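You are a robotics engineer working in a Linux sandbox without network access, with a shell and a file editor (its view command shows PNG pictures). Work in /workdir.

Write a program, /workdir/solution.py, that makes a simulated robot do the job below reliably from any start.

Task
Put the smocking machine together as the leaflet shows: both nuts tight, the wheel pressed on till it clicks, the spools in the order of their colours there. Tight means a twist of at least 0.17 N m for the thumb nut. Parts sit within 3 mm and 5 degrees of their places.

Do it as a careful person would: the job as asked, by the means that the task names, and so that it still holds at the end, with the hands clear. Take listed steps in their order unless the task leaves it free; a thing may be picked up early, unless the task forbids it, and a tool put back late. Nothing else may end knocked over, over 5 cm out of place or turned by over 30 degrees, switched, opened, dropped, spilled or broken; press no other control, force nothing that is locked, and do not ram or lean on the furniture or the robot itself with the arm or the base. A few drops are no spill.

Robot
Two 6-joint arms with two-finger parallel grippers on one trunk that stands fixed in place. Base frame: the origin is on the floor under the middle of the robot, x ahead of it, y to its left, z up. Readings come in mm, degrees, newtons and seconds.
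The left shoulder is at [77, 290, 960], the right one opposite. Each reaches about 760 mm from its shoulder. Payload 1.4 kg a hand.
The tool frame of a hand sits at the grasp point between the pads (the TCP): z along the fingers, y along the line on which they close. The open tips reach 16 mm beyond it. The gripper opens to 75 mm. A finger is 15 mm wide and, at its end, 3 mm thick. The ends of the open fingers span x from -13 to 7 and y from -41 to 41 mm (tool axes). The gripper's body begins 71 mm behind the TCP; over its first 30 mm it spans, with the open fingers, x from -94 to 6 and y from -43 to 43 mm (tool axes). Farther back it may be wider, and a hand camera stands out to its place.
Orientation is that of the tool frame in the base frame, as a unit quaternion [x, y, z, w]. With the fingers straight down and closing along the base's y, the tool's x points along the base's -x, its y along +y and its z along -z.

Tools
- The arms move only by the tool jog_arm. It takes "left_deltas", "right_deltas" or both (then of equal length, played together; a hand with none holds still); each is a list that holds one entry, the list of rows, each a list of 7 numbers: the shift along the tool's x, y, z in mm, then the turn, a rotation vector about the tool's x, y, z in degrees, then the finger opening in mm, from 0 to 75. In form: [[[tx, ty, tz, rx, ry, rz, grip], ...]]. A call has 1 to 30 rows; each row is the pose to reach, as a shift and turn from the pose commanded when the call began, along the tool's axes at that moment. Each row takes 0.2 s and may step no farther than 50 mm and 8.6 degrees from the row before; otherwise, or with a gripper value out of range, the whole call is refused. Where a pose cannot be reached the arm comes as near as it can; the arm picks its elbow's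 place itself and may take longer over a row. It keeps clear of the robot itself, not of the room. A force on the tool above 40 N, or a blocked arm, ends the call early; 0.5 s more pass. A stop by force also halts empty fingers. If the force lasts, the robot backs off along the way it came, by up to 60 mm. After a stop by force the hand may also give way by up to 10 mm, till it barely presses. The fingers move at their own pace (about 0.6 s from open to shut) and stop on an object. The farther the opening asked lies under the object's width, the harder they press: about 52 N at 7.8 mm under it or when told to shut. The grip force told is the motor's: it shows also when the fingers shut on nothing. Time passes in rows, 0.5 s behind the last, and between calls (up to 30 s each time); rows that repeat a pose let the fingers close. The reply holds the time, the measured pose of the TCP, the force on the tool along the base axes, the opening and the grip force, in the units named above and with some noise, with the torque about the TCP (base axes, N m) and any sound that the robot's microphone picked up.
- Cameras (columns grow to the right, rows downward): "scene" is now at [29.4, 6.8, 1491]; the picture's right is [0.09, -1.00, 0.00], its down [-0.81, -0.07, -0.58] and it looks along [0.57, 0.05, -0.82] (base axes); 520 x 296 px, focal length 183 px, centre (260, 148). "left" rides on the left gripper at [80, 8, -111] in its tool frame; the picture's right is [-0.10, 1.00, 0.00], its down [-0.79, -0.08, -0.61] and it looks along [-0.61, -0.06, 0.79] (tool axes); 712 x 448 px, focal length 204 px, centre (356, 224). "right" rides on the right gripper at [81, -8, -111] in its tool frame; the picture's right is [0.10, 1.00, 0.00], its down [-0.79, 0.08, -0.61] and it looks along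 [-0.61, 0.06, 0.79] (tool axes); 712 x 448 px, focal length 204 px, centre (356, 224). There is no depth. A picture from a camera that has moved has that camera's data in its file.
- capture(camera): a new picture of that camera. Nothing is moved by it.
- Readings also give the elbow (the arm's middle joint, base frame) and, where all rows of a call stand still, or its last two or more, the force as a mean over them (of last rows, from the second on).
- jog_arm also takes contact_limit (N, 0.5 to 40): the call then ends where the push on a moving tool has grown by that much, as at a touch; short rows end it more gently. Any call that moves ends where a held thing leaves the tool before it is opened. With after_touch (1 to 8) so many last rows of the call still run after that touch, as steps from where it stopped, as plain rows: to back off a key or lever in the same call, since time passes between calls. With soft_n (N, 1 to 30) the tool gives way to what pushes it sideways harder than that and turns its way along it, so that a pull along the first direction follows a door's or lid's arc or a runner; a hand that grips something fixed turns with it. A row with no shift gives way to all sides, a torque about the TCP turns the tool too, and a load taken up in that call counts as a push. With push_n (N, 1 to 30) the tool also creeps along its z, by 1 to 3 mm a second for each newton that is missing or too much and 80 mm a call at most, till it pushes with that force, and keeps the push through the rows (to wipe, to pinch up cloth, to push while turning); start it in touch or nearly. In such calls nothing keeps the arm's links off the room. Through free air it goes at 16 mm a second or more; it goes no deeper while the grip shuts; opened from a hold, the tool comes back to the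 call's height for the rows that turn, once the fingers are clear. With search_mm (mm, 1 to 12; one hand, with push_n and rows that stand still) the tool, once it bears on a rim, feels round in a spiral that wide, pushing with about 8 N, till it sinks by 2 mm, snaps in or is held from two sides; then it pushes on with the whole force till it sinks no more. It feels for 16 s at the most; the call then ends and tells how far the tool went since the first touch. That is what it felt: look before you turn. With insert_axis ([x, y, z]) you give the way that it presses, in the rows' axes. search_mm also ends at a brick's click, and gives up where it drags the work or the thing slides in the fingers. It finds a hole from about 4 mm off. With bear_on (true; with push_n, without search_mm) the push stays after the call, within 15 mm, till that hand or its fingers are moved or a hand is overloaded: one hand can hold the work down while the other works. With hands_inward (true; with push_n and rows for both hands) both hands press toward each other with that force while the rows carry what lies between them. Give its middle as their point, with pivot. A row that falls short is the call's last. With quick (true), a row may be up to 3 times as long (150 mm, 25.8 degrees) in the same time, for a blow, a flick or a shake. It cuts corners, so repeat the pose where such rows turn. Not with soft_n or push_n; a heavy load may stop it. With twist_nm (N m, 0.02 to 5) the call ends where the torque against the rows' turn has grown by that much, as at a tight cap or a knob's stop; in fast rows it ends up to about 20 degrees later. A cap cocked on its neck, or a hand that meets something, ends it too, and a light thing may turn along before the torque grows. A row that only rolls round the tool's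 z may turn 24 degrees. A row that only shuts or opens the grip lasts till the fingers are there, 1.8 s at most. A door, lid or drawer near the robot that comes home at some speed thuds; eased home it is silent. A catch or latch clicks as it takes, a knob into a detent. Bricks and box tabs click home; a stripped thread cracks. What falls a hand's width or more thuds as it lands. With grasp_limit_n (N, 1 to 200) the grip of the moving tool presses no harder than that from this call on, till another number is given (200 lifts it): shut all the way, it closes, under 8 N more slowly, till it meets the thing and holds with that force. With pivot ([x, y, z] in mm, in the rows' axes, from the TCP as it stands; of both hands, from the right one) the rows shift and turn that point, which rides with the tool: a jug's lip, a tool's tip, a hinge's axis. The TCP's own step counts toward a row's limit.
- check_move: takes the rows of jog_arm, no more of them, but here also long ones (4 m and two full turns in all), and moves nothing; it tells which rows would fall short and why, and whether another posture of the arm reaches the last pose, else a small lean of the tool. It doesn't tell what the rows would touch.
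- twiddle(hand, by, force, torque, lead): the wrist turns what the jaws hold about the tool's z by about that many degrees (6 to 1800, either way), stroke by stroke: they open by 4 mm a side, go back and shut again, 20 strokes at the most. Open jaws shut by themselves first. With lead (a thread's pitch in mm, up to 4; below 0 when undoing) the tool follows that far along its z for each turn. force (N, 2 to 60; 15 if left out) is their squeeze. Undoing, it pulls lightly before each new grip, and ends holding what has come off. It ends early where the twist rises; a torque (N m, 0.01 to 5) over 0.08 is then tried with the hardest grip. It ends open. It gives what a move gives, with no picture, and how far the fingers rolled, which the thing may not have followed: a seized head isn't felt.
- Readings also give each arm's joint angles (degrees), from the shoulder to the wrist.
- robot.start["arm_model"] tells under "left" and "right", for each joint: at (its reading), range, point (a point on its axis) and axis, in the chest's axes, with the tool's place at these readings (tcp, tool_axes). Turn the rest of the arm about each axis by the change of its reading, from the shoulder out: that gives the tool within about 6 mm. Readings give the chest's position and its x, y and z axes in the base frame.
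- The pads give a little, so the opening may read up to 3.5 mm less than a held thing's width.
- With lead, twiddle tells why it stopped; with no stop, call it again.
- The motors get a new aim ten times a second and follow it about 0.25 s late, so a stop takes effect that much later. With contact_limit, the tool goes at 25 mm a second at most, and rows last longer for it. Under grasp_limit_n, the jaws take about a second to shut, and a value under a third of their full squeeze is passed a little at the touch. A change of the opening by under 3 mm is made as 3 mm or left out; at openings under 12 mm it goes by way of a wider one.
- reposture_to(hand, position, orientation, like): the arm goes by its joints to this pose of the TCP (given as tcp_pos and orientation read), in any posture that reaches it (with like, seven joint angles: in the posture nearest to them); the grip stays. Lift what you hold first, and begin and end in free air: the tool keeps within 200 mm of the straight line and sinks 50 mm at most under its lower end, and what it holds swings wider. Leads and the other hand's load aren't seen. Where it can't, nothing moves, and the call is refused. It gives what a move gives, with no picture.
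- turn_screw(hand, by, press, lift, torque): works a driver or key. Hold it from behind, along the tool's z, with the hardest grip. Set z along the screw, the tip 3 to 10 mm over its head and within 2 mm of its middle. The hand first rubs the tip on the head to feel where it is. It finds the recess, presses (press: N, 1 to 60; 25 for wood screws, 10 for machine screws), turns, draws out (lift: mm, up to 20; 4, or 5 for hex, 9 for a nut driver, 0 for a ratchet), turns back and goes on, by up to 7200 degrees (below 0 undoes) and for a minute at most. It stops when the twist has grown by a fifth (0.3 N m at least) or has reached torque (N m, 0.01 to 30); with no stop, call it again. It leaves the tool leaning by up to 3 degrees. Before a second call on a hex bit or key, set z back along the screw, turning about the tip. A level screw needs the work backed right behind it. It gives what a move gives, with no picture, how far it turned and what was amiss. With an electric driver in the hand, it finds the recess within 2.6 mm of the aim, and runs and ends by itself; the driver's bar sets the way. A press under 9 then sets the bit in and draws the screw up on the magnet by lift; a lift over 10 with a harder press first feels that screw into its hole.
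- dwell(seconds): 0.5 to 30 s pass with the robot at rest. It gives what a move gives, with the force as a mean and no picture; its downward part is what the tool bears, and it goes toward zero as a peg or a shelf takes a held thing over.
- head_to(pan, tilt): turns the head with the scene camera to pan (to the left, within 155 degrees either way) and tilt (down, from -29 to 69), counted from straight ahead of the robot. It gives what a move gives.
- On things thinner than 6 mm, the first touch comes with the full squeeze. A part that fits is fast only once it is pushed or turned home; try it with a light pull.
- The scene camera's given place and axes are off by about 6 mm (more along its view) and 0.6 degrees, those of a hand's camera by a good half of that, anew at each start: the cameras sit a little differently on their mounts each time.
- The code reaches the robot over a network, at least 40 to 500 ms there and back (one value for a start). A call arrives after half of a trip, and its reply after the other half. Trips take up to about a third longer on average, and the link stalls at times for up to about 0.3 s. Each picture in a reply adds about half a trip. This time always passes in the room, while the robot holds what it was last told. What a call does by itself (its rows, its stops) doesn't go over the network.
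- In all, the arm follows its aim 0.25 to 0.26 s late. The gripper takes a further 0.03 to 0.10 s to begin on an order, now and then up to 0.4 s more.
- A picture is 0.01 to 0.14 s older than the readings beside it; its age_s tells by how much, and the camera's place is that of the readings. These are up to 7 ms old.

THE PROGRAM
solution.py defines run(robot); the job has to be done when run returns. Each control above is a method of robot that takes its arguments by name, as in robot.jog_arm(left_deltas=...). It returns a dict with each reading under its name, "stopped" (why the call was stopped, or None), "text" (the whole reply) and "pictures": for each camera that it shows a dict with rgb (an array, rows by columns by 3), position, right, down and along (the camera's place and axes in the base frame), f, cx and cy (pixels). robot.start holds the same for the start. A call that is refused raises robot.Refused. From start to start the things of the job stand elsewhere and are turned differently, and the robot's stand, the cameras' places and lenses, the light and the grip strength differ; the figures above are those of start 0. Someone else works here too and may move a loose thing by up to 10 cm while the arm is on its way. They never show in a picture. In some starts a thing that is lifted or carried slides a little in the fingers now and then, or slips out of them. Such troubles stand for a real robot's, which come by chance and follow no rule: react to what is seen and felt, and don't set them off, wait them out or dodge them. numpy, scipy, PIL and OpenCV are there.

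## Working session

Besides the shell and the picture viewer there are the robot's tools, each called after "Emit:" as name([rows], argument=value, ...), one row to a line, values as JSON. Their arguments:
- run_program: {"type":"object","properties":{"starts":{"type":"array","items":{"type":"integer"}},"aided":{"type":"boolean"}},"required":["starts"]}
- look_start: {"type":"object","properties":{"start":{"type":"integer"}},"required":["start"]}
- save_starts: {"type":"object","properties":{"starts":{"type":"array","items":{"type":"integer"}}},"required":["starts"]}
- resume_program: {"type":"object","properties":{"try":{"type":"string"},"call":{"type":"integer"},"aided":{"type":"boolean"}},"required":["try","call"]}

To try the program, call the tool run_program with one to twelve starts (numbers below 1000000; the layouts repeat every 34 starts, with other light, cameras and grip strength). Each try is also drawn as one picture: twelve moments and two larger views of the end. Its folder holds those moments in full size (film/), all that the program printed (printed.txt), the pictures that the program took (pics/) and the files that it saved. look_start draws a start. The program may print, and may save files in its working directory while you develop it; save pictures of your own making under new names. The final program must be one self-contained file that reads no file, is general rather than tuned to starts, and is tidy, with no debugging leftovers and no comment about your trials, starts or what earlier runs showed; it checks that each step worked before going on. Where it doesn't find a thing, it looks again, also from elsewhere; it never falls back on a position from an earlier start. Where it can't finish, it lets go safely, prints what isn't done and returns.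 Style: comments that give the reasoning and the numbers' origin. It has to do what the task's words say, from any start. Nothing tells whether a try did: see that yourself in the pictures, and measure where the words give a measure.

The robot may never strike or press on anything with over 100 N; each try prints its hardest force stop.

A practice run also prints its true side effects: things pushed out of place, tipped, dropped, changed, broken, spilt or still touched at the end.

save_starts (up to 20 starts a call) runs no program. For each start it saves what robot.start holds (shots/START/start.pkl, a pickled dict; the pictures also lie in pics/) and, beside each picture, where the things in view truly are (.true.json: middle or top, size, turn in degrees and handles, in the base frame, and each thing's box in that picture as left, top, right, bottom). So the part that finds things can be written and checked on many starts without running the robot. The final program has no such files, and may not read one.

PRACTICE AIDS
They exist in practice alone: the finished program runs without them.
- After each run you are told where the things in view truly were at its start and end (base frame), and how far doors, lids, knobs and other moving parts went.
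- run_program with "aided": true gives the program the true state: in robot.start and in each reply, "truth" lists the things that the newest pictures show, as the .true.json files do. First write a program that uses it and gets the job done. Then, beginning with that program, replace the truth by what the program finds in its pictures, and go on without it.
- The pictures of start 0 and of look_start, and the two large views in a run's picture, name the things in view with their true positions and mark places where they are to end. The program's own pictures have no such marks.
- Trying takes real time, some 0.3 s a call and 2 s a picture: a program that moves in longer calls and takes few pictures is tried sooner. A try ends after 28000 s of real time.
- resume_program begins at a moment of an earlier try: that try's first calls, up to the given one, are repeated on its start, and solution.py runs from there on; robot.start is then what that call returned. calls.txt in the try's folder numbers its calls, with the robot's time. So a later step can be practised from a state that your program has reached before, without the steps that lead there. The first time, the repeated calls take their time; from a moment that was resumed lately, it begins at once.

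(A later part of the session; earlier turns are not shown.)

```bash
cd /workdir && cat src/k_seat.py src/l_nut.py src/m_wheel.py
```

```text
from j_carry import *
# ----------------------------------------------------------------------------
# Fitting a part into its place
# ----------------------------------------------------------------------------


class Place:
    """Where a part belongs, in the frame of the machine's base.
    way: the direction in which it goes in; rims: how far short of its pose it has to find its way into or onto something;
    depth: how far past a rim it is pushed to see whether it has; foot: the point of it that does so first, from the pose's origin;
    stir: the radius in which it feels for the way; short: how far short it stops until it is screwed or pressed home;
    force: the last push in N, each of which stands for about a millimetre of the arm's give."""

    def __init__(self, name, kind, T, rims, foot, stir, way=-Z, depth=4.0, short=0.0, force=3.0):
        self.name, self.kind, self.T, self.rims, self.foot, self.stir = name, kind, T, rims, T[:3, 3] + foot, stir
        self.way, self.depth, self.short, self.force = way, depth, short, force
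        self.thing, self.done, self.failures = None, False, 0

    def pose(self, world):
        """The part's pose once it is seated."""
        return shifted(world.base[1] @ self.T, -self.way * self.short)

    def station(self, world):
        # The wheel goes on sideways, where no hand has a stiff line; it is pushed by allowing for the wrist's give.
        care = 1.0 if self.kind is WHEEL else 4.0
        return Station(self.kind, world.base[1] @ self.T, -self.way * (self.rims[0] + 12), RELEASE_ROOM, care)


def places():
    """The leaflet's steps in their order. The heights follow from the parts' sizes: the drive roller lies on the
    bottom of the cheeks' slots, the blocks on its journals, the top roller on them, the straps on the cheeks."""
    axle, top = CHEEK_FOOT + CHEEK_SLOT + JOURNAL, CHEEK_FOOT + CHEEK_HEIGHT

    def pair(kind, x, z, *rest, **more):
        return [Place("%s %s" % (name, kind.name), kind, pose((x, side * SLOT_Y, z)), *rest, **more)
                for name, side in (("right", -1), ("left", 1))]

    return [*pair(CHEEK, SLOT_X, CHEEK_FOOT, (12,), 0 * Z, 3),
            Place(DRIVE_ROLLER.name, DRIVE_ROLLER, pose((SLOT_X, 0, axle), LYING), (35,), 0 * Z, 0),
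            *pair(BLOCK, SLOT_X, axle + 13, (27,), -7 * Z, 3),
            Place(TOP_ROLLER.name, TOP_ROLLER, pose((SLOT_X, 0, axle + 26), LYING), (9,), 0 * Z, 0),
            *pair(STRAP, SLOT_X, top + 4.3, (17.5, 7.7), (STUD_X, 0, -4.3), 3, depth=3.0),
            *pair(NUT, SLOT_X + STUD_X, top + 15.5, (8.7,), -6.7 * Z, 2.5, depth=2.0, short=6.6, force=6.0),
            Place(WHEEL.name, WHEEL, pose((SLOT_X, -110.2, axle), LYING), (10,), 7 * Y, 2.5, way=Y, depth=4.5, short=2.0),
            *[Place("spool %d from the left" % (k + 1), SPOOL, pose((PIN_X, y, BASE + 15)), (PIN_TOP - BASE,), -15 * Z, 2.5)
              for k, y in enumerate(PIN_Y)]]


def seat(arm, place, T):
    """Brings the held part into its place. T is that likeness of the place's pose which suits the grasp."""
    way, foot = place.way, apply(inv(T), place.foot)

    def target(short, offset=0 * Z):
        return shifted(arm.world.base[1] @ T, offset - way * short)

    def over(short, offset=0 * Z):
        return target(short, offset) @ inv(arm.grasp)

    def shortfall(free=False):
        seen, view = check_hold(arm, free)
        if not view.base_seen:
            raise Trouble("the machine's base is not to be seen")
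        return (apply(target(0), foot) - apply(seen, foot)) @ way

    def pass_rim(rim):
        for offset in [0 * Z, 0 * Z] + [1.2 * rot(way, angle) @ np.roll(way, 1) for angle in (0, 180, 90, 270)]:
            arm.slide(over(rim + 3.5, offset), 4.0)
            if rim == place.rims[0]:
                arm.settle(over(rim + 3.5, offset), 2.8, apply(arm.grasp, foot))
            shortfall(free=rim == place.rims[0])
            push(arm, target(rim - place.depth, offset), foot, 3.0, place.stir, way)
            left = shortfall()
            trace("  rim", rim, offset, "%.1f" % left, arm.force, apply(arm.tool() @ arm.grasp, foot) - apply(target(left), foot))  # DEV
            if left < rim - 0.6 * place.depth:
                return left
        raise Trouble("the %s does not go in" % place.kind.name)

    def go_home(left):
        stalls = 0
        while stalls < 3:  # 12 mm at a time, so that a jam meets no more than some 25 N
            push(arm, target(max(left - 12, place.short)), foot, place.force, max(place.stir, 1.5) if stalls else 0, way)
            before, left = left, shortfall()
            trace("  seat", "%.1f" % left, arm.force)  # DEV
            if left < place.short + 1.5:
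                return
            stalls += left > before - 3
        raise Trouble("the %s jams" % place.kind.name)

    arm.travel(arm.joints(over(place.rims[0] + 12)).clip(*JOINT_RANGE.T))
    shortfall(free=True)
    if spare(arm.joints(over(0))) < -1 or HAND_CLOUD.clearance(arm.world.relief(), over(place.short), arm.width) < -2.5:
        raise Trouble("the %s has slid too far in the fingers" % place.kind.name)
    try:
        go_home([pass_rim(rim) for rim in place.rims][-1])
    except Trouble:
        if arm.width > 3:
            arm.slide(over(place.rims[0] + 8), 4.0)
        raise
    if place.kind in (DRIVE_ROLLER, TOP_ROLLER):
        centre_roller(arm, place)


def centre_roller(arm, place):
    """A roller has some millimetres of play along its axis. Slides it to the middle, by itself or by its wheel."""
    for _ in range(4):
        T = check_hold(arm, free=False)[0]
        miss = apply(inv(arm.world.base[1]), T[:3, 3])[1] - place.T[1, 3]
        trace("  roller off", miss)  # DEV
        if abs(miss) < 1.0:
            break
        way = -arm.world.base[1][:3, 1] * np.sign(miss)
        push(arm, shifted(T, way * abs(miss)), 0 * Z, 0.7, way=way)


def near_enough(T, home):
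    """The task's 3 mm and 5 degrees, less a little for the error of seeing."""
    miss = gap(T, home)
    return norm(miss[:3]) < 2.8 and norm(miss[3:]) < 4.5


def sits(views, world, thing, covered=False):
    """Whether the views show a fitted part in its place; None if they show too little of it. A light part may hang
    higher than it should, unless later parts cover it."""
    others = world.bodies(but=thing)
    views = best_views(views, apply(thing.T, thing.kind.corners.mean(0)), [], 3)
    starts = [shifted(thing.T, Z * height) for height in ((0,) if covered or thing.kind.weight > 0.5 else (0, 4, 8))]
    fits = [fit_thing(views, thing.kind.shape, T, T, belief((1.5, 1.5, 1), 2), others) for T in starts]
    fit = fits[0] if fits[0].share > max(f.share for f in fits) - 0.08 else best_fit(fits)
    trace("sits", thing.kind.name, "%.2f %d" % (fit.share, fit.visible), gap(fit.T, thing.T), np.array([f.share for f in fits]), thing.T[:3, 3])  # DEV
    return bool(fit.share > 0.45 and near_enough(fit.T, thing.T)) if fit.visible > 50 else None


def find_hanging(views, world, place, thing):
    """Looks for a part in its place, or hanging askew over it; if it is not there, it is lost."""
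    others, home = world.bodies(but=thing), place.pose(world)
    tilts = np.array([0 * X, X, -X, Y, -Y]) * 12
    starts = [nudge(home, np.r_[-place.way * short, tilt]) for short in (0, 5, 10, 16, 23) for tilt in tilts]
    fit = best_fit([fit_thing(views, thing.kind.shape, T, T, belief(3, 8), others, (4, 2.5, 1.5, 1, 0.8)) for T in starts])
    trace("hanging", thing.kind.name, "%.2f %d" % (fit.share, fit.visible), gap(fit.T, home))  # DEV
    place.thing, place.done = None, False
    thing.T, thing.fitted, thing.leaning, thing.lost = fit.T, False, True, fit.share < 0.58 or fit.found < 80
from k_seat import *
# ----------------------------------------------------------------------------
# Screwing a nut down. The robot's own twiddle turns about the tool's z as it is read, which is degrees off and
# can't be stood upright at far places; so the strokes are made here, about the stud's true axis
# ----------------------------------------------------------------------------

PITCH = 1.0  # mm a turn, as the nut is seen to sink
STROKE, NUT_OPENING = 140, 36.0  # degrees that one call's rows can turn, and 6 mm of room on each side of the nut
TIGHT = 0.25  # N m: half as much again as the task's 0.17, for the torque is only reckoned from the motors


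class Strokes:
    """An arm, the fingers' tilt, their tips' height over the nut's middle, and the azimuths (clockwise) of a stroke."""

    def __init__(self, arm, tilt, rise, centres, relief):
        self.arm, self.tilt, self.rise, self.cost = arm, tilt, rise, np.inf
        azimuths = np.arange(180, -181, -5)
        tools = np.array([self.tools(centre, azimuths) for centre in centres])
        q = arm.joints(np.concatenate([tools, shifted(tools[:1], Z * 20)]))
        left = spare(q).min(0)
        for opening in (24, NUT_OPENING + 2):
            left[left > 4] *= HAND_CLOUD.clearance(relief, tools[-1, left > 4], opening) >= 0
        for first, count in itertools.product(range(len(azimuths)), range(7, STROKE // 5 + 2)):
            some = slice(first, first + count)
            if len(left[some]) == count and left[some].min() > 4:
                strain = (max(22 - left[some].min(), 0) / 15) ** 2 + (max(70 - q[0, some, 2].min(), 0) / 30) ** 2
                cost = 3 * STROKE / (5 * count - 5) + ((tilt - 15) / 25) ** 2 + rise / 2 + strain
                if cost < self.cost:
                    self.cost, self.start, self.end = cost, azimuths[first], azimuths[some][-1]

    def tools(self, centre, azimuths):
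        return np.array([pointing(centre + Z * self.rise, azimuth, self.tilt) @ pose(-TIP_MIDDLE) for azimuth in azimuths])

    def turn(self, centre, start, end, opening, **options):
        """One call: the fingers shut or open, then the hand swings round the stud, easing in and out."""
        count = min(int(abs(end - start) / 5.4) + 2, 27)
        t = np.arange(1, count + 1) / count
        aims = self.arm.commands(self.arm.joints(self.tools(centre, start + (end - start) * t * t * (3 - 2 * t))))[0]
        self.arm.send([self.arm.aim] + aims + aims[-1:] * 2, opening, **options)

    def make(self, centre, **options):
        """Turns the nut by one stroke, bearing on it with 2 N, and comes back open. Returns the twist that was
        reached, which is the limit's where that ended the stroke."""
        arm = self.arm
        arm.load = -2.0
        try:
            self.turn(centre, self.start, self.end, 0.0, **options)
            twist = arm.moment[2]
        except Trouble as stop:
            trace("  stop", stop, arm.moment)  # DEV
            if not ("twist_nm" in options and any(word in str(stop) for word in ("twist", "torque"))):
                raise
            twist = options["twist_nm"]
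        finally:
            arm.load = 0.0
        middle = (self.start + self.end) / 2
        width, azimuth = arm.width, middle + wrap(heading(arm.tool()[:3, 1]) - 90 - middle)
        trace("  stroke", options, "%.2f %.2f" % (twist, arm.moment[2]), width, "%.0f" % azimuth, arm.force)  # DEV
        if "twist_nm" in options:
            arm.send(arm.ease())
        self.turn(centre, azimuth, self.start, NUT_OPENING)
        if not 20 < width < 26.5:
            raise Trouble("the fingers did not get hold of the nut on its stud")
        return twist


def plan_strokes(arms, place):
    world = arms[0].world
    centres, relief = [place.thing.T[:3, 3], apply(world.base[1], place.T[:3, 3])], world.relief(but=place.thing)
    best = min((Strokes(arm, tilt, rise, centres, relief) for arm in arms for tilt in range(5, 61, 5) for rise in (-1.0, 0.5)),
               key=lambda strokes: strokes.cost)
    if not np.isfinite(best.cost):
        raise Trouble("no hand has room to turn the %s" % place.name)
    trace("strokes", best.arm.name, best.tilt, best.rise, best.start, best.end, best.cost)  # DEV
    return best


def tighten(strokes, place):
    """Runs the nut down under a light grip, which slips once it is seated, then turns it with a firm grip until
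    the twist has twice reached the limit."""
    arm, nut, world = strokes.arm, place.thing, strokes.arm.world
    lead = PITCH * (strokes.start - strokes.end) / 360

    def measure(expected):
        """The nut's height over its seat, and its middle, as seen."""
        view, home = arm.look(), world.base[1] @ place.T
        start = shifted(home, Z * expected)
        fit = fit_thing([view], NUT.shape, start, start, belief(1, 1), world.bodies(but=nut))
        trace("nut", "%.2f" % fit.share, fit.T[:3, 3] - home[:3, 3], arm.robot.true(NUT, fit.T, True))  # DEV
        if fit.share < 0.4:
            raise Trouble("the %s is not seen on its stud" % place.name)
        nut.T = shifted(home, Z * max(fit.T[2, 3] - home[2, 3], 0))
        return nut.T[2, 3] - home[2, 3], np.r_[(fit.T[:2, 3] + home[:2, 3]) / 2, nut.T[2, 3]]

    def start(centre):
        return strokes.tools(centre, [strokes.start])[0]

    arm.travel(arm.joints(shifted(start(nut.T[:3, 3]), Z * 18)), NUT_OPENING)
    arm.look()
    arm.slide(start(nut.T[:3, 3]))
    first = height = nut.T[2, 3] - place.T[2, 3]
    seated = stops = 0
    for count in range(int(16 / lead)):
        height, centre = measure(max(height - lead * (count > 0), 0))
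        arm.settle(start(centre), 1.5)
        if height > 1.0 and count * lead < first + 1:  # heights are seen to about half a mm
            strokes.make(centre, grasp_limit_n=15)
            continue
        seated += lead * (height < 1.5)
        tight = strokes.make(centre, grasp_limit_n=40 if seated < 1.5 + 2 * lead else 60, twist_nm=TIGHT) >= TIGHT
        stops = stops + 1 if tight else 0
        if stops == 2 or seated > 1.5 + 6 * lead:
            break
    height = measure(0)[0]
    arm.slide(shifted(arm.tool(), Z * 20))
    if height > 1.5 or stops < 2:
        raise Trouble("the %s does not come tight on its seat" % place.name)
    nut.T = world.base[1] @ place.T
from l_nut import *
# ----------------------------------------------------------------------------
# Pressing the wheel home. That takes up to 25 N, which would shove the machine across the mat, so the other hand
# bears against the far bearing block, in line with the push
# ----------------------------------------------------------------------------

TIP_CORNERS = box_corners((TIP_REAR, -2.5, TIP), (TIP_FRONT, 2.5, TIP))  # of the shut fingers
BLOCK_FACE = np.array([SLOT_X, SLOT_Y + 9.9, CHEEK_FOOT + 47])


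def backing_pose(arm):
    """The tool's pose with a corner of its shut fingers on the left block's outer face, and that corner. The rest of
    the hand leans well away from the cheek, the wrist gives little, and the camera is high enough to see the board."""
    face, relief, options = apply(arm.world.base[1], BLOCK_FACE), arm.world.relief(), []
    for azimuth, tilt, roll in itertools.product(range(-110, -39, 10), range(35, 71, 5), range(0, 360, 20)):
        R = pointing(0 * Z, azimuth, tilt)[:3, :3] @ rot(Z, roll)
        corner = TIP_CORNERS[(TIP_CORNERS @ R[1]).argmin()]
        tool = pose(face - R @ corner, R)
        q = arm.joints(np.array([tool, shifted(tool, 20 * Y), shifted(tool, 20 * Y + 30 * Z)]))
        hand = apply(tool, np.vstack(HAND_CLOUD.points(0, rough=True))) - face
        left, low = spare(q).min(), max(900 - (tool @ arm.mount)[2, 3], 0)
        if left > 8 and (hand[:, 1] > 0.3 * np.minimum(hand[:, 2], 50) - 4)[hand[:, 2] < 70].all():
            cost = (norm(arm.give(q[0], -20 * Y, at=corner)) / 10) ** 2 + (max(25 - left, 0) / 12) ** 2 + (low / 60) ** 2
            options.append((cost, tool, corner))
            options[-1] += ((azimuth, tilt, roll, left, low, cost),)  # DEV
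    for _, tool, corner, *note in sorted(options, key=lambda option: option[0]):
        if HAND_CLOUD.clearance(relief, shifted(tool, 7 * Y), 0) >= 0:
            trace("backing", note); backing_pose.note = note[0]  # DEV
            return tool, corner
    raise Trouble("the %s hand has no room behind the machine's left cheek" % arm.name)


def clicked(*arms):
    return any(sound in arm.heard for arm in arms for sound in ("snap", "click"))


def press_wheel(arm, other):
    """Both hands push toward each other, 4 N harder each time, until the wheel is heard to click."""
    backing, corner = backing_pose(other)
    other.travel(other.joints(shifted(backing, 20 * Y)), 0.0)
    other.look()
    other.slide(shifted(backing, 9 * Y))
    other.look()
    other.steer(shifted(backing, 6 * Y), corner)
    hub, held = arm.grasp[:3, 3], arm.q.copy()
    try:
        for force in range(3, 44, 4):
            drift = (apply(other.tool(), corner) - apply(backing, corner)) * [1, 0, 1]
            behind = other.nearly(shifted(backing, -0.7 * drift), corner)
            aims = {arm: arm.neutral(held) + arm.give(held, Y * force, at=hub),
                    other: other.neutral(behind) + other.give(behind, -Y * force, at=corner)}
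            jog({a: list(np.linspace(a.aim, aim, 6)[1:]) + [aim] * 2 for a, aim in aims.items()})
            trace("  press", force, arm.force, other.force, gap(other.tool(), backing), gap(arm.tool(), arm.tool(held)), arm.heard.strip())  # DEV
            if clicked(arm, other) or norm(arm.force) > 34:  # the robot stops at 40 N
                break
    finally:
        rest = {a: a.neutral(a.q) for a in (arm, other)}
        jog({a: list(np.linspace(a.aim, aim, 8)[1:]) + [aim] for a, aim in rest.items()})
        other.slide(shifted(other.tool(), 20 * Y))
    if not clicked(arm, other):
        raise Trouble("the wheel has not clicked")
```

```bash
cd /workdir && cat src/n_search.py src/o_job.py
```

```text
from m_wheel import *
# ----------------------------------------------------------------------------
# Looking about
# ----------------------------------------------------------------------------

GAZE = rot(Y, -15) @ Z  # in the tool frame: the camera's line that passes well in front of the open fingertips
# Spots to look at, for the left and the right hand: first round the board, then along the table's far parts.
SURVEY = ([(-150, 60), (20, 60), (20, 250), (20, 440), (-150, 440), (-150, 250)], [(-150, -130), (-150, -330), (30, -330), (20, -130)])
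OUTSKIRTS = ([(-70, 150), (-200, 160), (-190, 540), (-60, 350), (90, 540), (150, 330), (140, 110)],
             [(-70, -40), (-200, -30), (-70, -240), (-180, -490), (50, -490), (150, -300), (140, -90)])


def viewpoint(arm, spot, relief, height=VIEW_HEIGHT, tilts=(-15, -5, 5, 15, 30)):
    """The cost and the joint angles of the easiest posture at that height from which the camera faces the spot."""
    best = np.inf, None
    for azimuth, tilt in itertools.product(range(-90, 91, 15), tilts):
        R = pointing(0 * Z, azimuth, tilt)[:3, :3]
        ray, offset = R @ GAZE, R @ arm.mount[:3, 3]
        tool = pose(spot + ray * (height + offset[2] - spot[2]) / ray[2] - offset, R)
        q = arm.joints(tool)
        cost = ((tilt - tilts[1]) / 20) ** 2 + (q[5] / 50) ** 2 + (max(25 - spare(q), 0) / 10) ** 2
        if spare(q) > 3 and cost < best[0] and HAND_CLOUD.clearance(relief, tool, FULL_OPENING, wider=12) > 4:
            best = cost, q
    return best


def use(arm, arms):
    """Gets the other arm out of this one's way."""
    for other in arms:
        if other is not arm:
            other.park()
    return arm


def visit(arm, arms, spots, **options):
    """Views of those spots that the arm can face."""
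    views, relief = [], arm.world.relief()
    for spot in spots:
        q = viewpoint(arm, spot, relief, **options)[1]
        if q is not None:
            use(arm, arms).travel(q, FULL_OPENING)
            views.append(arm.look())
    return [view for view in views if view.located]


def nearer(arms, spot, **options):
    relief = arms[0].world.relief()
    return min(arms, key=lambda arm: viewpoint(arm, spot, relief, **options)[0] + norm(apply(arm.site, shoulder(arm.side)) - spot) / 100)


def look_round(arms, spot):
    """Three views of what lies within some 150 mm of a spot."""
    spot = np.r_[spot[:2], MAT]
    return visit(nearer(arms, spot), arms, spot + circle(0 * Z, Z, 65, 3)[0])


def survey(arms, spots):
    return [view for arm, mine in zip(arms, spots) for view in visit(arm, arms, [np.r_[spot, MAT] for spot in mine])]


def search(arms, views=()):
    """Looks for the lost parts: round where they were, then all over the board, then beyond it."""
    world, views = arms[0].world, list(views)
    for spots in (None, SURVEY, OUTSKIRTS):
        if spots and world.lost():
            views += survey(arms, spots)
        for thing in [] if spots else world.lost():
            views += [] if thing.T is None else look_round(arms, thing.T[:3, 3])
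        check_loose(views, world)
        place_lost(views, world)
    return views


def calibrate(arm):
    """Finds the camera's mount and, from a first view of the board, the arm's errors."""
    for x, y, azimuth in ((-110, 170, -25), (-80, 120, -40), (-130, 240, 0)):
        arm.travel(arm.joints(pointing((x, y * arm.side, 880), azimuth * arm.side, 5)).clip(*JOINT_RANGE.T))
        if arm.find_mount() and arm.look().located:
            return
    raise Trouble("the %s hand's camera does not make out its fingers and the board" % arm.name)


def find_world(robot):
    """The board and the leaflet, from the scene camera."""
    for pan, tilt in ((0, 52), (-15, 46), (15, 46), (0, 62), (0, 38)):
        robot.head_to(pan=pan, tilt=tilt)
        view = View(robot.capture(camera="scene")["pictures"]["scene"])
        board = find_board(view)
        if board is not None:
            world = World(inv(board))
            view.T = locate_camera(view, world.bodies(), world.site @ view.told, belief(15, 1.0)).T
            leaflet = find_leaflet(view)
            if leaflet is not None:
                world.scenery = [(LEAFLET, leaflet)]
                return world
    raise Trouble("the board and the leaflet are not in sight")


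def read_leaflet(arms, views):
    """The spools' colours as the leaflet has them, from a close view of its drawing."""
    world = arms[0].world
    for height, aside in ((900, 0), (925, 0), (900, 40), (900, -40), (880, 0)):
        T = world.scenery[0][1]
        spot, options = apply(T, on_leaflet([DRAWN_THREADS[2] + (aside, 0)]))[0], dict(height=height, tilts=(30, 40, 50))
        for view in visit(nearer(arms, spot, **options), arms, [spot], **options):
            others = world.machine() + [thing.body for thing in world.loose()]
            T = fit_thing(views + [view], LEAFLET, T, T, belief((10, 10, 2), (0.5, 0.5, 3)), others, (6, 4, 3, 2, 1.4, 1, 0.8)).T
            world.scenery = [(LEAFLET, T)]
            colours = drawn_colours(view, T)
            if colours is not None:
                return colours
    raise Trouble("the leaflet's drawing can't be read")
from n_search import *
# ----------------------------------------------------------------------------
# The job
# ----------------------------------------------------------------------------

ATTEMPTS = 8  # for each place


class Job:
    def __init__(self, robot):
        self.robot, self.arms, self.places = robot, [Arm(robot, "left"), Arm(robot, "right")], places()
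        self.world = self.drawn = None

    def prepare(self):
        """Finds the board, the leaflet and all parts. Those that lie oddly get a closer look."""
        for arm in self.arms:
            arm.park()
        world = self.world = find_world(self.robot)
        views = []
        for arm in self.arms:
            arm.site, arm.world = world.site, world
        for arm, spots in zip(self.arms, SURVEY):
            calibrate(use(arm, self.arms))
            views += visit(arm, self.arms, [np.r_[spot, MAT] for spot in spots])
        place_lost(views, world)
        self.drawn = read_leaflet(self.arms, views)
        for thing in world.loose():
            thing.lost = thing.leaning or not thing.kind.upright(thing.T)
        if world.lost():
            search(self.arms, views)

    def spool_order(self):
        """The spools as they belong on the pins, from the left."""
        spools = [thing for thing in self.world.things if thing.kind is SPOOL]
        for spool in spools:
            spool.lost |= spool.colour is None
        if any(spool.colour is None for spool in spools):
            raise Trouble("a spool is missing")
        return [spools[k] for k in match_colours(self.drawn, [spool.colour for spool in spools])]

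    def part_for(self, place):
        things = [thing for thing in self.world.loose() if thing.kind is place.kind]
        if place.kind is SPOOL:
            right = self.spool_order()[PIN_Y.index(place.T[1, 3])]
            things = [thing for thing in things if thing is right] or ([] if right.lost else things)
        if not things:
            raise Trouble("the part for the %s is missing" % place.name)
        return min(things, key=lambda thing: norm(thing.T[:3, 3] - place.T[:3, 3]))

    def pick_up(self, thing, move):
        trace("=====", thing.kind.name, thing.T[:3, 3], move.arm.name, "%.1f" % move.cost, "to", move.left[:3, 3], "call", self.robot.n)  # DEV
        take(use(move.arm, self.arms), thing, move)
        lift(move.arm)
        check_hold(move.arm)

    def to_come(self, before=None):
        """The parts as they will stand in the machine: all of them, or those that go in before that kind."""
        places = itertools.takewhile(lambda place: place.kind is not before, self.places)
        return [(place.kind.shape, place.pose(self.world)) for place in places]

    def make_room(self):
        """Moves parts off the base, and away from where the growing machine would keep the hands from them."""
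        world = self.world
        for thing in world.loose():
            if world.level(thing.T[None, :3, 3])[0] == BASE and not thing.leaning:
                self.clear_away([thing])
            elif not self.places[0].thing and thing.kind.weight < 0.3 and norm(thing.T[:2, 3]) < 230:
                reliefs = [Relief([world.base] + bodies, world.ground) for bodies in ([], self.to_come(thing.kind))]
                now, later = (Station(thing.kind, thing.T).rate(self.arms, relief).check(relief).costs.min() for relief in reliefs)
                if later > now + 5:
                    self.clear_away([thing])

    def clear_away(self, things):
        """Carries the first of these parts that a hand can get at to a free spot."""
        for thing in things:
            start = pick_station(thing, self.arms, self.world.relief(but=thing))
            if np.isfinite(start.costs).any():
                move = move_aside(start, self.arms, Relief(self.to_come(), self.world.relief()))
                self.pick_up(thing, move)
                put_down(move.arm, move.left)
                return

    def nearest(self, points, but=None):
        """The loose parts within a hand's width of these points, the nearest first."""
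        distance = {t: min(norm((t.T[:3, 3] - p)[:2]) for p in points) for t in self.world.loose() if t is not but}
        return sorted((t for t in distance if distance[t] < 90), key=distance.get)

    def bring(self, place):
        """Brings the right part into the place, by way of stops on the mat if need be. Returns the arm that holds it."""
        self.make_room()
        world, thing = self.world, self.part_for(place)
        for _ in range(4):
            goal = place.station(world)
            try:
                move = next_move(thing, goal, self.arms, world.relief(but=thing))
            except Trouble:
                self.clear_away(self.nearest([thing.T[:3, 3], goal.T[:3, 3]], but=thing))
                raise
            likeness = inv(world.base[1]) @ move.left
            self.pick_up(thing, move)
            if move.end is goal:
                seat(move.arm, place, likeness)
                thing.T, thing.fitted, place.thing = shifted(world.base[1] @ likeness, -place.way * place.short), True, thing
                return move.arm
            put_down(move.arm, move.left)
        raise Trouble("the %s gets no nearer to its place" % thing.kind.name)

    def fit_wheel(self, place):
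        left, right = self.arms
        if place.thing is None:
            left.heard = right.heard = ""
            self.bring(place)
        if right.thing is not place.thing:  # it sits on its spigot, but only the right hand can press it from there
            if left.thing:
                release(left)
            relief = self.world.relief(but=place.thing)
            station = Station(WHEEL, place.thing.T, -Y * 10).rate([right], relief).check(relief)
            move = Move([right], station, station)
            if not np.isfinite(move.cost):
                raise Trouble("the right hand can't get at the wheel")
            take(use(right, self.arms), place.thing, move)
        if not clicked(left, right):
            press_wheel(right, left)
        place.thing.T = self.world.base[1] @ place.T
        centre_roller(right, place)
        release(right)
        if sits([right.look()], self.world, place.thing) is False:
            raise Trouble("the wheel does not sit right")

    def fill(self, place):
        if place.kind is WHEEL:
            self.fit_wheel(place)
        elif place.thing is None:
            arm = self.bring(place)
            release(arm)
            views = [arm.look()]
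            if sits(views, self.world, place.thing) is False:
                views += look_round(self.arms, place.T[:3, 3])
                if sits(views, self.world, place.thing) is False:
                    find_hanging(views, self.world, place, place.thing)
                    raise Trouble("the %s does not sit right" % place.name)
        if place.kind is NUT:
            strokes = plan_strokes(self.arms, place)
            use(strokes.arm, self.arms)
            tighten(strokes, place)
        place.done = True

    def free_hands(self):
        """Each hand lets go where that is safe: a part in its place stays there, any other goes onto the mat."""
        for arm in self.arms:
            thing = arm.thing
            if thing:
                arm.send(arm.ease())
            if thing and arm.width < 3:
                thing.held, thing.lost, arm.thing, arm.load = False, not thing.fitted, None, 0.0
                if thing.lost:
                    thing.T = arm.tool() @ arm.grasp
            elif thing and thing.fitted:
                release(arm)
            elif thing:
                lift(arm)
                start = Station(thing.kind, arm.tool() @ arm.grasp)
                start.costs = np.full((1, *start.tools.shape[:2]), np.inf)
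                start.costs[0, 0, arm.hold] = 0
                put_down(arm, move_aside(start, [arm], self.world.relief()).left)
            elif arm.opening == 0 and arm.width > 3:
                arm.send(arm.ease())
                arm.set_fingers(min(arm.width + 11, FULL_OPENING))

    def inspect(self, spots):
        """Looks at the machine, and opens those places anew whose parts can be put right without undoing others.
        Returns the places whose parts are seen amiss."""
        views = survey(self.arms, spots)
        filled, amiss = [place for place in self.places if place.thing], []
        for place in filled:
            covered = place.kind is not filled[-1].kind
            if sits(views, self.world, place.thing, covered) is not False:
                continue
            views += look_round(self.arms, place.thing.T[:3, 3])
            if sits(views[-3:], self.world, place.thing, covered) is False:
                amiss.append(place)
                screwed_on = place.kind is NUT and place.thing.T[2, 3] < place.T[2, 3] + 5.5
                if not (covered or screwed_on or place.kind is WHEEL):
                    find_hanging(views[-3:], self.world, place, place.thing)
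        return views, amiss

    def recover(self, place):
        """Takes stock after something went wrong. If it keeps going wrong, no loose part's place is trusted."""
        self.free_hands()
        for thing in self.world.loose() if place.failures % 4 == 0 else []:
            thing.lost = True
            thing.T = None
        views = self.inspect(([(-10, 70)], [(-10, -70)]))[0]
        check_loose(views, self.world)
        if self.world.lost():
            search(self.arms, views)
        thing = next((t for t in self.world.lost() if t.kind is place.kind), None)
        if thing and not place.thing:  # it may have slipped from the fingers into its place
            find_hanging(look_round(self.arms, place.T[:3, 3]), self.world, place, thing)
            if not thing.lost and near_enough(thing.T, place.pose(self.world)):
                thing.T, thing.fitted, place.thing = place.pose(self.world), True, thing

    def assemble(self):
        troubled = None
        while not all(place.done for place in self.places):
            try:
                if troubled:
                    self.recover(troubled)
                troubled = next(place for place in self.places if not place.done)
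                self.fill(troubled)
                print("fitted:", troubled.name)
                trace("DONE", troubled.name, self.robot.n, self.robot.last["clock"])  # DEV
                troubled = None
            except Trouble as trouble:
                print("%s: %s" % (troubled.name, trouble))
                trace("TROUBLE", troubled.name, trouble, self.robot.n, self.robot.last["clock"])  # DEV
                troubled.failures += 1
                if troubled.failures >= 4 and troubled.kind in (NUT, WHEEL, SPOOL): troubled.done = True; print("SKIP"); continue  # DEV
                if troubled.failures >= 5: raise  # DEV
                if troubled.failures >= ATTEMPTS:
                    raise
            except Exception:  # DEV
                print("CRASH", traceback.format_exc()[-700:]); troubled.done = True  # DEV
                if troubled.kind not in (NUT, WHEEL, SPOOL) or troubled.failures > 90: raise  # DEV
                troubled.failures += 50  # DEV

    def check(self):
        """The last look at the whole machine. Returns what is amiss; places that can be put right are open again."""
        views, amiss = self.inspect(([(-10, 70), (-60, 30)], [(-60, -30), (-10, -90)]))
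        pins = [place for place in self.places if place.kind is SPOOL]
        colours = [place.thing and thread_colour(views, self.world, place.thing) for place in pins]
        if all(colour is not None for colour in colours):
            for place, colour in zip(pins, colours):
                place.thing.colour = colour
            for place, spool in zip(pins, self.spool_order()):
                if place.thing is not spool:
                    amiss.append(place)
                    find_hanging(views, self.world, place, place.thing)
        return amiss

    def leave(self):
        """Lets go of whatever is held and takes both hands clear."""
        for step in [self.free_hands] * 2 + [arm.park for arm in self.arms] * 2:
            try:
                step()
            except Trouble as trouble:
                print("while leaving:", trouble)


def run(robot):
    robot = Rec(robot)  # DEV
    job, amiss = Job(robot), []
    robot.job = job  # DEV
    try:
        job.prepare()
        for _ in range(3):
            job.assemble()
            amiss = job.check()
            if all(place.done for place in job.places):
                break
    except (Trouble, robot.Refused) as trouble:
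        print("giving up:", trouble)
    job.leave()
    undone = [place.name for place in job.places if place in amiss or not place.done]
    print("not done: " + ", ".join(undone) if undone else "the machine is put together")
    robot.judge(job)  # DEV
```

```bash
cd /workdir && cat build.py dev/ed.py dev/harness.py dev/notes.py dev/fin.py dev/p1.py; ls runs | tail -20; ls dev
```

```text
import sys,re,glob
dev='dev' in sys.argv[1:]
parts=[]
for f in sorted(glob.glob('/workdir/src/[a-z]_*.py'),key=lambda f:f.replace('e_view','e_a')):
    lines=[l for l in open(f).read().split('\n') if not re.match(r'from [a-z]_\w+ import \*',l) and (dev or not l.endswith('# DEV'))]
    parts.append('\n'.join(lines).strip('\n'))
s=re.sub(r'\n{4,}','\n\n\n','\n\n\n'.join(parts))+'\n'
if dev: s=s.replace("""print("fitted:", troubled.name)""","pass")
if dev: s+='\n\n'+open('/workdir/dev/harness.py').read()+''.join('\n'+open(a).read() for a in sys.argv[2:])
open('/workdir/solution.py','w').write(s); compile(s,'s','exec'); print(len(s.split('\n')),'lines')
def sub(f,a,b,n=1):
    f='/workdir/src/'+f+'.py' if '/' not in f else f
    s=open(f).read(); assert s.count(a)>=1,(f,a); assert n!=1 or s.count(a)==1,(f,a,s.count(a)); open(f,'w').write(s.replace(a,b))
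def cut(f,a,b,new):
    """replace from marker a up to (not incl.) marker b (None: end)"""
    f='/workdir/src/'+f+'.py'
    s=open(f).read(); assert s.count(a)==1,(f,a,s.count(a)); i=s.index(a); j=len(s) if b is None else s.index(b,i+1)
    open(f,'w').write(s[:i]+new+s[j:])
import sys,pickle,time,traceback,os
import numpy as np, cv2
NAMES={'cheek':'slotted cheek','spool':'gathering spool'}
class Rec:
    """wraps robot: counts calls, records them; truth (aided runs) is used for logging only"""
    def __init__(s,robot,n0=0):
        s._r=robot; s.start=robot.start; s.Refused=robot.Refused; s.n=n0; s.log=[]; s.truth=None; s.notes=[]; s.last=dict(robot.start); s.B=None; s.t0=time.time(); s.job=None; s.recent=[]
        s.note(robot.start)
    def note(s,r):
        if r.get('truth'):
            s.truth=r['truth']; s.recent=(s.recent+[r['truth']])[-12:]
            for t in s.truth:
                if s.B is None and t['name']=='top roller': s.B=np.array([t['centre'][0]-70,t['centre'][1]+250,0])
    def __getattr__(s,name):
        if name.startswith('_'): raise AttributeError(name)
        f=getattr(s._r,name)
        def call(**k):
            s.n+=1
            try: r=f(**k)
            except s.Refused as e:
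                s.log.append((s.n,name,k,{'refused':str(e)})); raise
            q=dict(r); q.pop('text',None)
            if q.get('pictures'): q['pictures']={c:{a:b for a,b in p.items() if a!='rgb'} for c,p in q['pictures'].items()}
            s.log.append((s.n,name,k,q)); s.last.update(r); s.note(r)
            if r.get('heard') or r.get('stopped'): open('trace.txt','a').write('!! call %d %s %s\n'%(s.n,r.get('heard'),r.get('stopped')))
            if s.n%100==0: s.save()
            return r
        return call
    def save(s):
        pickle.dump((s.log,s.notes),open('log.pkl','wb'))
    def true(s,kind,T,yaw=False):
        if not s.truth or s.B is None: return '#%d'%s.n
        c=kind.corners; p=T[:3,:3]@((c.min(0)+c.max(0))/2)+T[:3,3]
        m=[t for t in s.truth if t['name']==NAMES.get(kind.name,kind.name)]
        if not m: return '#%d T?'%s.n
        t=min(m,key=lambda t:np.linalg.norm(t['centre']-s.B-p)); d=t['centre']-s.B-p
        return '#%d T(%.1f %.1f %.1f)'%(s.n,*d)+(' yaw %d tilt %d'%(t['yaw'],t['tilt']) if yaw else '')
    def held(s,arm,view,free):
        s.notes.append(dict(n=s.n,arm=arm.name,kind=arm.thing.kind.name,T=view.T,mount=arm.mount,gripped=arm.gripped,width=arm.width,free=free,base=arm.world.base[1],
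            things=[(t.kind.name,t.T,t.fitted) for t in arm.world.things if not (t.held or t.lost)],B=s.B))
    def judge(s,job):
        s.save()
        out='clock %.0f calls %d real %.0f cpu %.0f'%(s.last['clock'],s.n,time.time()-s.t0,time.process_time())
        if s.truth and s.B is not None:
            L=[t for tr in s.recent[-4:][::-1] for t in tr]
            b=[t for t in L if t['name'].endswith('base')]
            if b:
                b=b[0]; a=np.radians(b['yaw']+90); R=np.array([[np.cos(a),-np.sin(a),0],[np.sin(a),np.cos(a),0],[0,0,1]]); o=np.r_[b['centre'][:2],0]
                out+=' base %s yaw %s'%((o-s.B)[:2],b['yaw']); worst=[]
                for p in job.places:
                    c=p.kind.corners; q=R@(p.T[:3,:3]@((c.min(0)+c.max(0))/2)+p.T[:3,3])+o
                    m=[t for t in L if t['name']==NAMES.get(p.kind.name,p.kind.name)]
                    if not m: worst.append((99,p.name,None)); continue
                    t=min(m,key=lambda t:np.linalg.norm(t['centre']-q)); d=t['centre']-q
                    worst.append((np.linalg.norm(d),p.name,t['tilt'])); open('trace.txt','a').write('JUDGE %s %s yaw %s tilt %s\n'%(p.name,d.round(1),t['yaw'],t['tilt']))
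                out+=' worst '+', '.join('%s %.1f'%(n,d) for d,n,_ in sorted(worst,key=lambda w:-w[0])[:3])
        print(out); open('trace.txt','a').write('END '+out+'\n')
    def show(s,view,things,others=(),T=None,r=56):
        T=things[0][1] if T is None else T
        c=things[0][0].corners(); c=T[:3,:3]@((c.min(0)+c.max(0))/2)+T[:3,3]; sc=3
        c=view.project(c)[0]; x0=int(np.clip(c[0]-r,0,view.size[0]-2*r)); y0=int(np.clip(c[1]-r,0,view.size[1]-2*r))
        im=cv2.resize(view.rgb[y0:y0+2*r,x0:x0+2*r,::-1],None,fx=sc,fy=sc,interpolation=cv2.INTER_CUBIC)
        uv=np.round((view.project(view.edges(things,others)[0])[0]-[x0,y0]+.5)*sc-.5).astype(int); uv=uv[((uv>=0)&(uv<2*r*sc)).all(1)]
        im[uv[:,1],uv[:,0]]=(0,255,255); im=np.ascontiguousarray(im[::-1,::-1]); cv2.putText(im,str(s.n),(3,14),0,.5,(0,255,255),1)
        cv2.imwrite('dbg_%04d.jpg'%s.n,im,[cv2.IMWRITE_JPEG_QUALITY,92])
import sys,pickle,glob,re,os,json
sys.path.insert(0,'/workdir/src'); sys.path.insert(0,'/workdir/dev')
os.chdir('/tmp')
from o_job import *
from pic import pics
from PIL import Image
NAMES={'cheek':'slotted cheek','spool':'gathering spool'}
class Run:
    def __init__(s,run):
        s.d=glob.glob('/workdir/runs/'+run)[0]; s.log,s.notes=pickle.load(open(s.d+'/log.pkl','rb')); s.by={n:(nm,k,r) for n,nm,k,r in s.log}
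        calls,files=pics(run); s.files=dict(zip(calls[::-1],files[::-1]))
    def view(s,n,note=None):
        nm,k,r=s.by[n]; p=dict(r['pictures'][k['camera']]); p['rgb']=np.array(Image.open(s.files[n]).convert('RGB')); v=View(p)
        if note: v.T=note['T']; v.riders=[(hand_screen(note['width']),inv(note['mount']))]
        return v
    def truth(s,note,name=None):
        name=name or note['kind']; L=[t for t in s.by[note['n']][2].get('truth') or [] if t['name']==NAMES.get(name,name)]
        p=(note['T']@inv(note['mount'])@note['gripped'])[:3,3]
        return min((np.array(t['centre'])-note['B'] for t in L),key=lambda c:norm(c-p)) if L else None
import sys,pickle,glob,numpy as np
# last true place of every machine part, from the log of an aided run
for run in sys.argv[1:]:
    d=glob.glob('/workdir/runs/'+run+'*')[0]; log,notes=pickle.load(open(d+'/log.pkl','rb')); B=notes[0]['B']
    last={}
    for n,nm,k,r in log:
        for t in r.get('truth') or []:
            c=np.array(t['centre'])-B; key=t['name']+('' if t['name'] in('drive roller','top roller','hand wheel') or 'base' in t['name'] else str(int(np.sign(c[1]))) if 'spool' not in t['name'] else str(int(round(c[1]/40))))
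            if abs(c[0])<75 and abs(c[1])<125: last[key]=(n,c,t['yaw'],t['tilt'])
    print(run,'; '.join('%s %s y%d t%d'%(k,v[1].astype(int).tolist(),v[2],v[3]) for k,v in sorted(last.items())))
from truthlib import *
import time,o_job,i_plan
class Stub:
    def __init__(s,n): s.start=pickle.load(open(f'/workdir/shots/{n}/start.pkl','rb'))
def setup(s,seed=None):
    tr=truth(s); B=board_of(tr); job=Job(Stub(s)); w=job.world=World(inv(B)); w.things=things_of(tr,B)
    rng=np.random.default_rng(seed)
    for a in job.arms:
        a.site,a.world=w.site,w
        if seed is not None: a.error[:6]=rng.normal(0,1,6).clip(-1.7,1.7)*DOUBT[:6]*0.8
    return job,w
if __name__=='__main__':
  seed=int(sys.argv[1]) or None
  for s in map(int,sys.argv[2:]) if sys.argv[2:] else range(34):
    job,w=setup(s,seed and seed*100+s); out=[]; t0=time.time()
    def clear(things):
        th=things[0]; relief=w.relief(but=th); m=move_aside(Station(th.kind,th.T).rate(job.arms,relief).check(relief),job.arms,Relief(job.to_come(),w.relief()))
        out.append('[%s %s->%s %.0f]'%(th.kind.name,th.T[:2,3].round(),m.left[:2,3].round(),m.cost)); th.T=m.left
    job.clear_away=clear; job.make_room()
    for place in job.places:
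        if not [t for t in w.loose() if t.kind is place.kind]: out.append('?'); continue
        th=min([t for t in w.loose() if t.kind is place.kind],key=lambda t:norm(t.T[:3,3]-place.T[:3,3]))
        txt=''
        for hop in range(5):
            goal=place.station(w)
            try: m=next_move(th,goal,job.arms,w.relief(but=th))
            except Trouble:
                st=Station(th.kind,th.T).rate(job.arms,w.relief(but=th)).check(w.relief(but=th))
                txt+='!FAIL(%s start %s goal %s)'%(place.name,np.isfinite(st.costs).sum((1,2)),np.isfinite(goal.costs).sum((1,2))); th.T=place.T; break
            if not hop: txt+='%.0f'%m.cost
            txt+=m.arm.name[0]; th.T=m.left
            if m.end is goal: break
        th.fitted=True; out.append(txt)
    print(s,' '.join(out),'%.0fs'%(time.time()-t0),flush=True)
027_start109
027_start123
028_start103
029_start103
029_start123
030_start103
030_start109
030_start123
031_start136
031_start138
031_start139
031_start141
031_start144
031_start149
031_start151
031_start155
031_start157
031_start161
031_start162
031_start166
P.pkl
__pycache__
ba.py
boot.py
data.py
e1.py
e2.py
e3.py
e4.py
e5.py
e6.py
ed.py
fin.py
harness.py
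job1.py
lag.py
lg.py
models.py
notes.py
p1.py
p2.py
p3.py
p4.py
pic.py
s1.py
s2.py
s3.py
s4.py
s5.py
s6.py
s7.py
s8.py
s9.py
t1.py
t10.py
t11.py
t12.py
t13.py
t14.py
t15.py
t16.py
t17.py
t18.py
t19.py
t2.py
t20.py
t21.py
t3.py
t30.py
t31.py
t32.py
t33.py
t4.py
t40.py
t41.py
t42.py
t5.py
t6.py
t7.py
t8.py
t9.py
trace.txt
truthlib.py
u1.py
u2.py
u3.py
u4.py
u5.py
u6.py
util.py
w1.py
x_ramp.py
x_steer.py
```

```bash
cd /workdir && grep -n "thumb nut\|TROUBLE\|DONE" runs/031_start138/trace.txt | grep -v "^.*hold" | cut -c1-190 | head -80; cat dev/pic.py dev/lg.py
```

```text
30:found thumb nut [-113.46 -117.96  755.69] [-0.01 -0.02  1.  ] False 83 0.77 0.99
34:found thumb nut [-169.5  -393.39  755.75] [-0. -0. -1.] False 73 0.63 0.59
41:found thumb nut [-169.78 -392.34  755.6 ] [-0.01  0.    1.  ] False 66 0.68 0.58
120:DONE right cheek 102 234.5
158:DONE left cheek 129 281.9
202:DONE drive roller 158 333.9
282:DONE right bearing block 212 447.1
325:DONE left bearing block 240 498.5
368:DONE top roller 268 547.8
432:DONE right top strap 307 615.9
474:DONE left top strap 336 666.9
475:===== thumb nut [-113.46 -117.96  755.69] right 2.0 to [ 41.63 -84.92 835.51] call 336
478:sight thumb nut 0.77 133 [ 0.43 -0.03  0.1   0.17 -0.09  0.01] #339 T(0.0 -0.0 0.2)
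482:sight thumb nut 0.73 130 [ 0.23  0.32  0.13  0.01  0.09 -0.03] #341 T(-0.2 -0.3 0.1)
491:sight thumb nut 0.71 128 [ 0.04  0.16  0.09  0.03  0.06 -0.03] #348 T(-0.2 -0.5 -0.0)
515:sits thumb nut 0.78 178 [-2.21 -1.1   0.96  0.03  1.6  -0.01] [0.78 0.4  0.57] [ 41.63 -84.92 842.11]
718:TROUBLE right thumb nut stopped in row 13 (right hand): the held thing left the tool; the commanded pose is now the measured one 512 1123.1
750:sits thumb nut 0.75 427 [ 3.69  3.47  4.21 -1.65  7.04  0.02] [0.51 0.54 0.75] [ 42.15 -84.3  836.08]
757:sits thumb nut 0.65 349 [ 3.41  3.07  6.19 -0.15  1.26 -0.03] [0.49 0.54 0.65] [ 42.15 -84.3  836.08]
779:TROUBLE right thumb nut stopped in row 12 (right hand): the held thing left the tool; the commanded pose is now the measured one 554 1210.1
799:sits thumb nut 0.59 337 [ 1.26  2.69  4.43  1.43  4.93 -0.01] [0.43 0.59 0.55] [ 42.28 -84.38 836.26]
806:sits thumb nut 0.64 355 [ 1.3   3.12  6.37 -1.42  1.29 -0.06] [0.46 0.58 0.64] [ 42.41 -84.23 836.26]
816:TROUBLE right thumb nut stopped in row 13 (right hand): the held thing left the tool; the commanded pose is now the measured one 577 1262.1
841:sits thumb nut 0.62 438 [ 2.39  2.96  5.75 -2.34  7.65  0.  ] [0.43 0.43 0.62] [ 42.44 -84.21 836.05]
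848:sits thumb nut 0.63 327 [ 3.11  2.48  7.5  -1.65 -0.77 -0.03] [0.5  0.54 0.63] [ 42.44 -84.21 836.05]
859:TROUBLE right thumb nut stopped in row 15 (right hand): the held thing left the tool; the commanded pose is now the measured one 605 1321.6
891:sits thumb nut 0.76 420 [ 5.21  4.74  1.24 -3.13  7.07 -0.  ] [0.5  0.76 0.54] [ 42.41 -84.28 838.01]
898:sits thumb nut 0.68 319 [ 2.82  2.99  2.99 -2.33  8.47  0.02] [0.46 0.68 0.59] [ 42.51 -84.17 838.01]
918:found thumb nut [-169.57 -393.59  755.94] [-0.  0. -1.] False 69 0.61 0.55
919:===== thumb nut [-169.57 -393.59  755.94] right 39.5 to [-140.   -180.    761.16] call 655
921:sight thumb nut 0.68 141 [-0.    2.06 -0.02  0.09 -0.14 -0.05] #658 T(-0.4 -0.5 0.1)
924:sight thumb nut 0.66 144 [ 0.02 -0.13 -0.02  0.08 -0.02  0.01] #660 T(-0.5 -0.3 0.1)
927:sight thumb nut 0.63 148 [ 0.04  0.17 -0.03  0.03 -0.08 -0.01] #662 T(-0.5 -0.5 0.1)
936:sight thumb nut 0.67 161 [-5.01  2.69  0.04 -0.11 -0.1  -1.12] #673 T(4.6 -4.5 -0.2)
937:===== thumb nut [-147.59 -177.49  761.2 ] right 7.3 to [ 47.18  85.   835.47] call 673
940:sight thumb nut 0.61 91 [ 1.43 -0.84  0.    0.12  0.13  2.37] #676 T(3.2 -3.7 -0.2)
945:sight thumb nut 0.62 88 [-0.43 -0.62  0.02  0.08  0.07 -2.14] #679 T(3.6 -3.0 -0.2)
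951:sight thumb nut 0.62 95 [ 0.39 -0.09  0.01 -0.09 -0.1   1.65] #683 T(3.2 -3.0 -0.2)
973:sits thumb nut 0.53 174 [-0.12 -2.56  4.14 -3.29  2.8   0.  ] [0.33 0.51 0.53] [ 41.49  85.46 842.08]
978:sits thumb nut 0.44 417 [ 0.66 -1.13 -1.21 -1.57 -0.5  -0.01] [0.44 0.49 0.49] [ 41.49  85.46 842.08]
979:hanging thumb nut 0.51 394 [ 3.99 -1.    3.86 -4.88  1.79 -0.18]
980:TROUBLE left thumb nut the left thumb nut does not sit right 704 1589.8
993:sits thumb nut 0.86 96 [-1.51  0.13 -1.61  0.58 -0.5  -0.  ] [0.86 0.64 0.68] [ 42.13 -84.54 837.99]
1026:hanging thumb nut 0.59 226 [  0.42   0.24  -0.53   6.43 -14.59   0.51]
1027:===== thumb nut [ 41.9   85.7  841.55] left 2.8 to [ 41.49  85.46 835.48] call 760
1030:sight thumb nut 0.38 65 [ 3.36  0.18  0.37 -2.13 -4.81 -1.25] #762 T(-3.3 -0.9 -5.9)
1031:TROUBLE left thumb nut the thumb nut is not where it was 762 1782.1
1044:sits thumb nut 0.86 94 [-1.78 -0.03 -1.61  0.26 -0.92  0.  ] [0.86 0.64 0.67] [ 42.16 -84.77 838.  ]
1077:hanging thumb nut 0.52 216 [-3.08  0.9  -0.13  2.74  5.04 -0.06]
1078:TROUBLE left thumb nut the part for the left thumb nut is missing 818 1966.9
1091:sits thumb nut 0.90 90 [-1.74  0.01 -1.65  0.31 -0.62 -0.  ] [0.9  0.63 0.64] [ 42.16 -84.77 838.  ]
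1126:hanging thumb nut 0.56 210 [ -0.88  -1.12   0.35   7.92 -13.12   0.8 ]
1127:TROUBLE left thumb nut the part for the left thumb nut is missing 876 2157.9
1140:sits thumb nut 0.87 99 [-1.74 -0.07 -1.66 -0.09 -0.42 -0.  ] [0.87 0.65 0.65] [ 42.16 -84.77 838.  ]
1179:hanging thumb nut 0.56 208 [  1.86  -0.58  -0.67   8.13 -14.02   0.71]
1180:TROUBLE left thumb nut the part for the left thumb nut is missing 932 2341.8
1193:sits thumb nut 0.87 96 [-1.78  0.15 -1.66  0.41 -0.5   0.  ] [0.87 0.7  0.65] [ 42.16 -84.77 838.  ]
1226:hanging thumb nut 0.59 199 [  1.45  -0.64  -0.78  10.02 -11.37   1.07]
1227:===== thumb nut [ 43.23  84.6  841.31] left 2.9 to [ 41.78  85.23 835.49] call 988
1230:sight thumb nut 0.55 101 [-1.5   0.07 -1.19 -0.17 10.29  1.77] #990 T(0.3 0.3 -4.1)
1231:TROUBLE left thumb nut the left arm does not reach there 990 2532.9
1244:sits thumb nut 0.86 94 [-1.75  0.15 -1.65  0.74 -0.69  0.  ] [0.86 0.66 0.68] [ 42.16 -84.77 838.  ]
1298:TROUBLE hand wheel the wheel has not clicked 1037 2636.3
1330:sits thumb nut 0.82 382 [-0.6  -1.06 -1.97 -0.81 -0.81  0.01] [0.82] [ 42.1  -83.9  838.01]
1339:  weak thumb nut [ 41.73  84.67 840.12] 0.43 429
1343:TROUBLE hand wheel the hand wheel is not where it was 1075 2728.1
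1356:sits thumb nut 0.84 94 [-1.28 -1.18 -1.8   0.46 -0.55 -0.  ] [0.84] [ 42.1  -83.9  838.01]
1368:TROUBLE hand wheel the hand wheel is not where it was 1091 2771.4
1381:sits thumb nut 0.88 93 [-1.35 -1.3  -1.75  0.55 -0.95  0.  ] [0.88] [ 42.1  -83.9  838.01]
1393:TROUBLE hand wheel the hand wheel is not where it was 1107 2814.4
1406:sits thumb nut 0.86 93 [-1.39 -1.13 -1.72  0.54 -0.62 -0.  ] [0.86] [ 42.1  -83.9  838.01]
1480:DONE spool 1 from the left 1186 3043.6
1550:TROUBLE spool 2 from the left the spool does not go in 1230 3135.8
1567:sits thumb nut 0.86 97 [-1.53 -0.64 -1.82  0.82 -0.32 -0.  ] [0.86] [ 42.04 -83.87 838.02]
1635:DONE spool 2 from the left 1317 3384.3
1673:DONE spool 3 from the left 1339 3424.4
1715:DONE spool 4 from the left 1366 3478.1
1747:DONE spool 5 from the left 1388 3529.4
1764:sits thumb nut 0.79 357 [-0.74 -0.79 -1.83  1.13  1.17 -0.01] [0.79] [ 42.41 -83.63 838.02]
import sys,glob,pickle,re,os
def pics(run):
    """call number -> picture file"""
    d=glob.glob('/workdir/runs/'+run+'*')[0]
    calls=[int(l.split()[0]) for l in open(d+'/calls.txt') if l.strip().endswith('capture')]
    files=sorted((f for f in glob.glob(d+'/pics/*.png') if not os.path.basename(f).startswith('000')),key=lambda f:int(os.path.basename(f).split('_')[0]))
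    return calls,files
if __name__=='__main__':
    calls,files=pics(sys.argv[1])
    if len(calls)!=len(files): print(len(calls),len(files),[os.path.basename(f) for f in files[:8]],calls[:8],file=sys.stderr)
    m=dict(zip(calls[::-1],files[::-1]))
    for a in sys.argv[2:]:
        n,*c=a.split(':'); print(':'.join([m[int(n)]]+c))
import sys,pickle,glob,numpy as np
d=glob.glob('/workdir/runs/'+sys.argv[1]+'*')[0]; name=sys.argv[2]; a,b=int(sys.argv[3]),int(sys.argv[4])
log=pickle.load(open(d+'/log.pkl','rb'))[0]
for n,nm,k,r in log:
    if a<=n<=b:
        rows=k.get(name+'_deltas'); 
        t=[(x['centre'],x['yaw'],x['tilt']) for x in r.get('truth') or [] if len(sys.argv)>5 and sys.argv[5] in x['name']]
        print(n,nm[:3],len(rows[0]) if rows else '',np.round(rows[0][-1],1) if rows else '',r.get(name+'_tcp_pos'),r.get(name+'_force'),r.get(name+'_moment'),r.get(name+'_gripper_width'),r.get('heard') or '',t or '')
```

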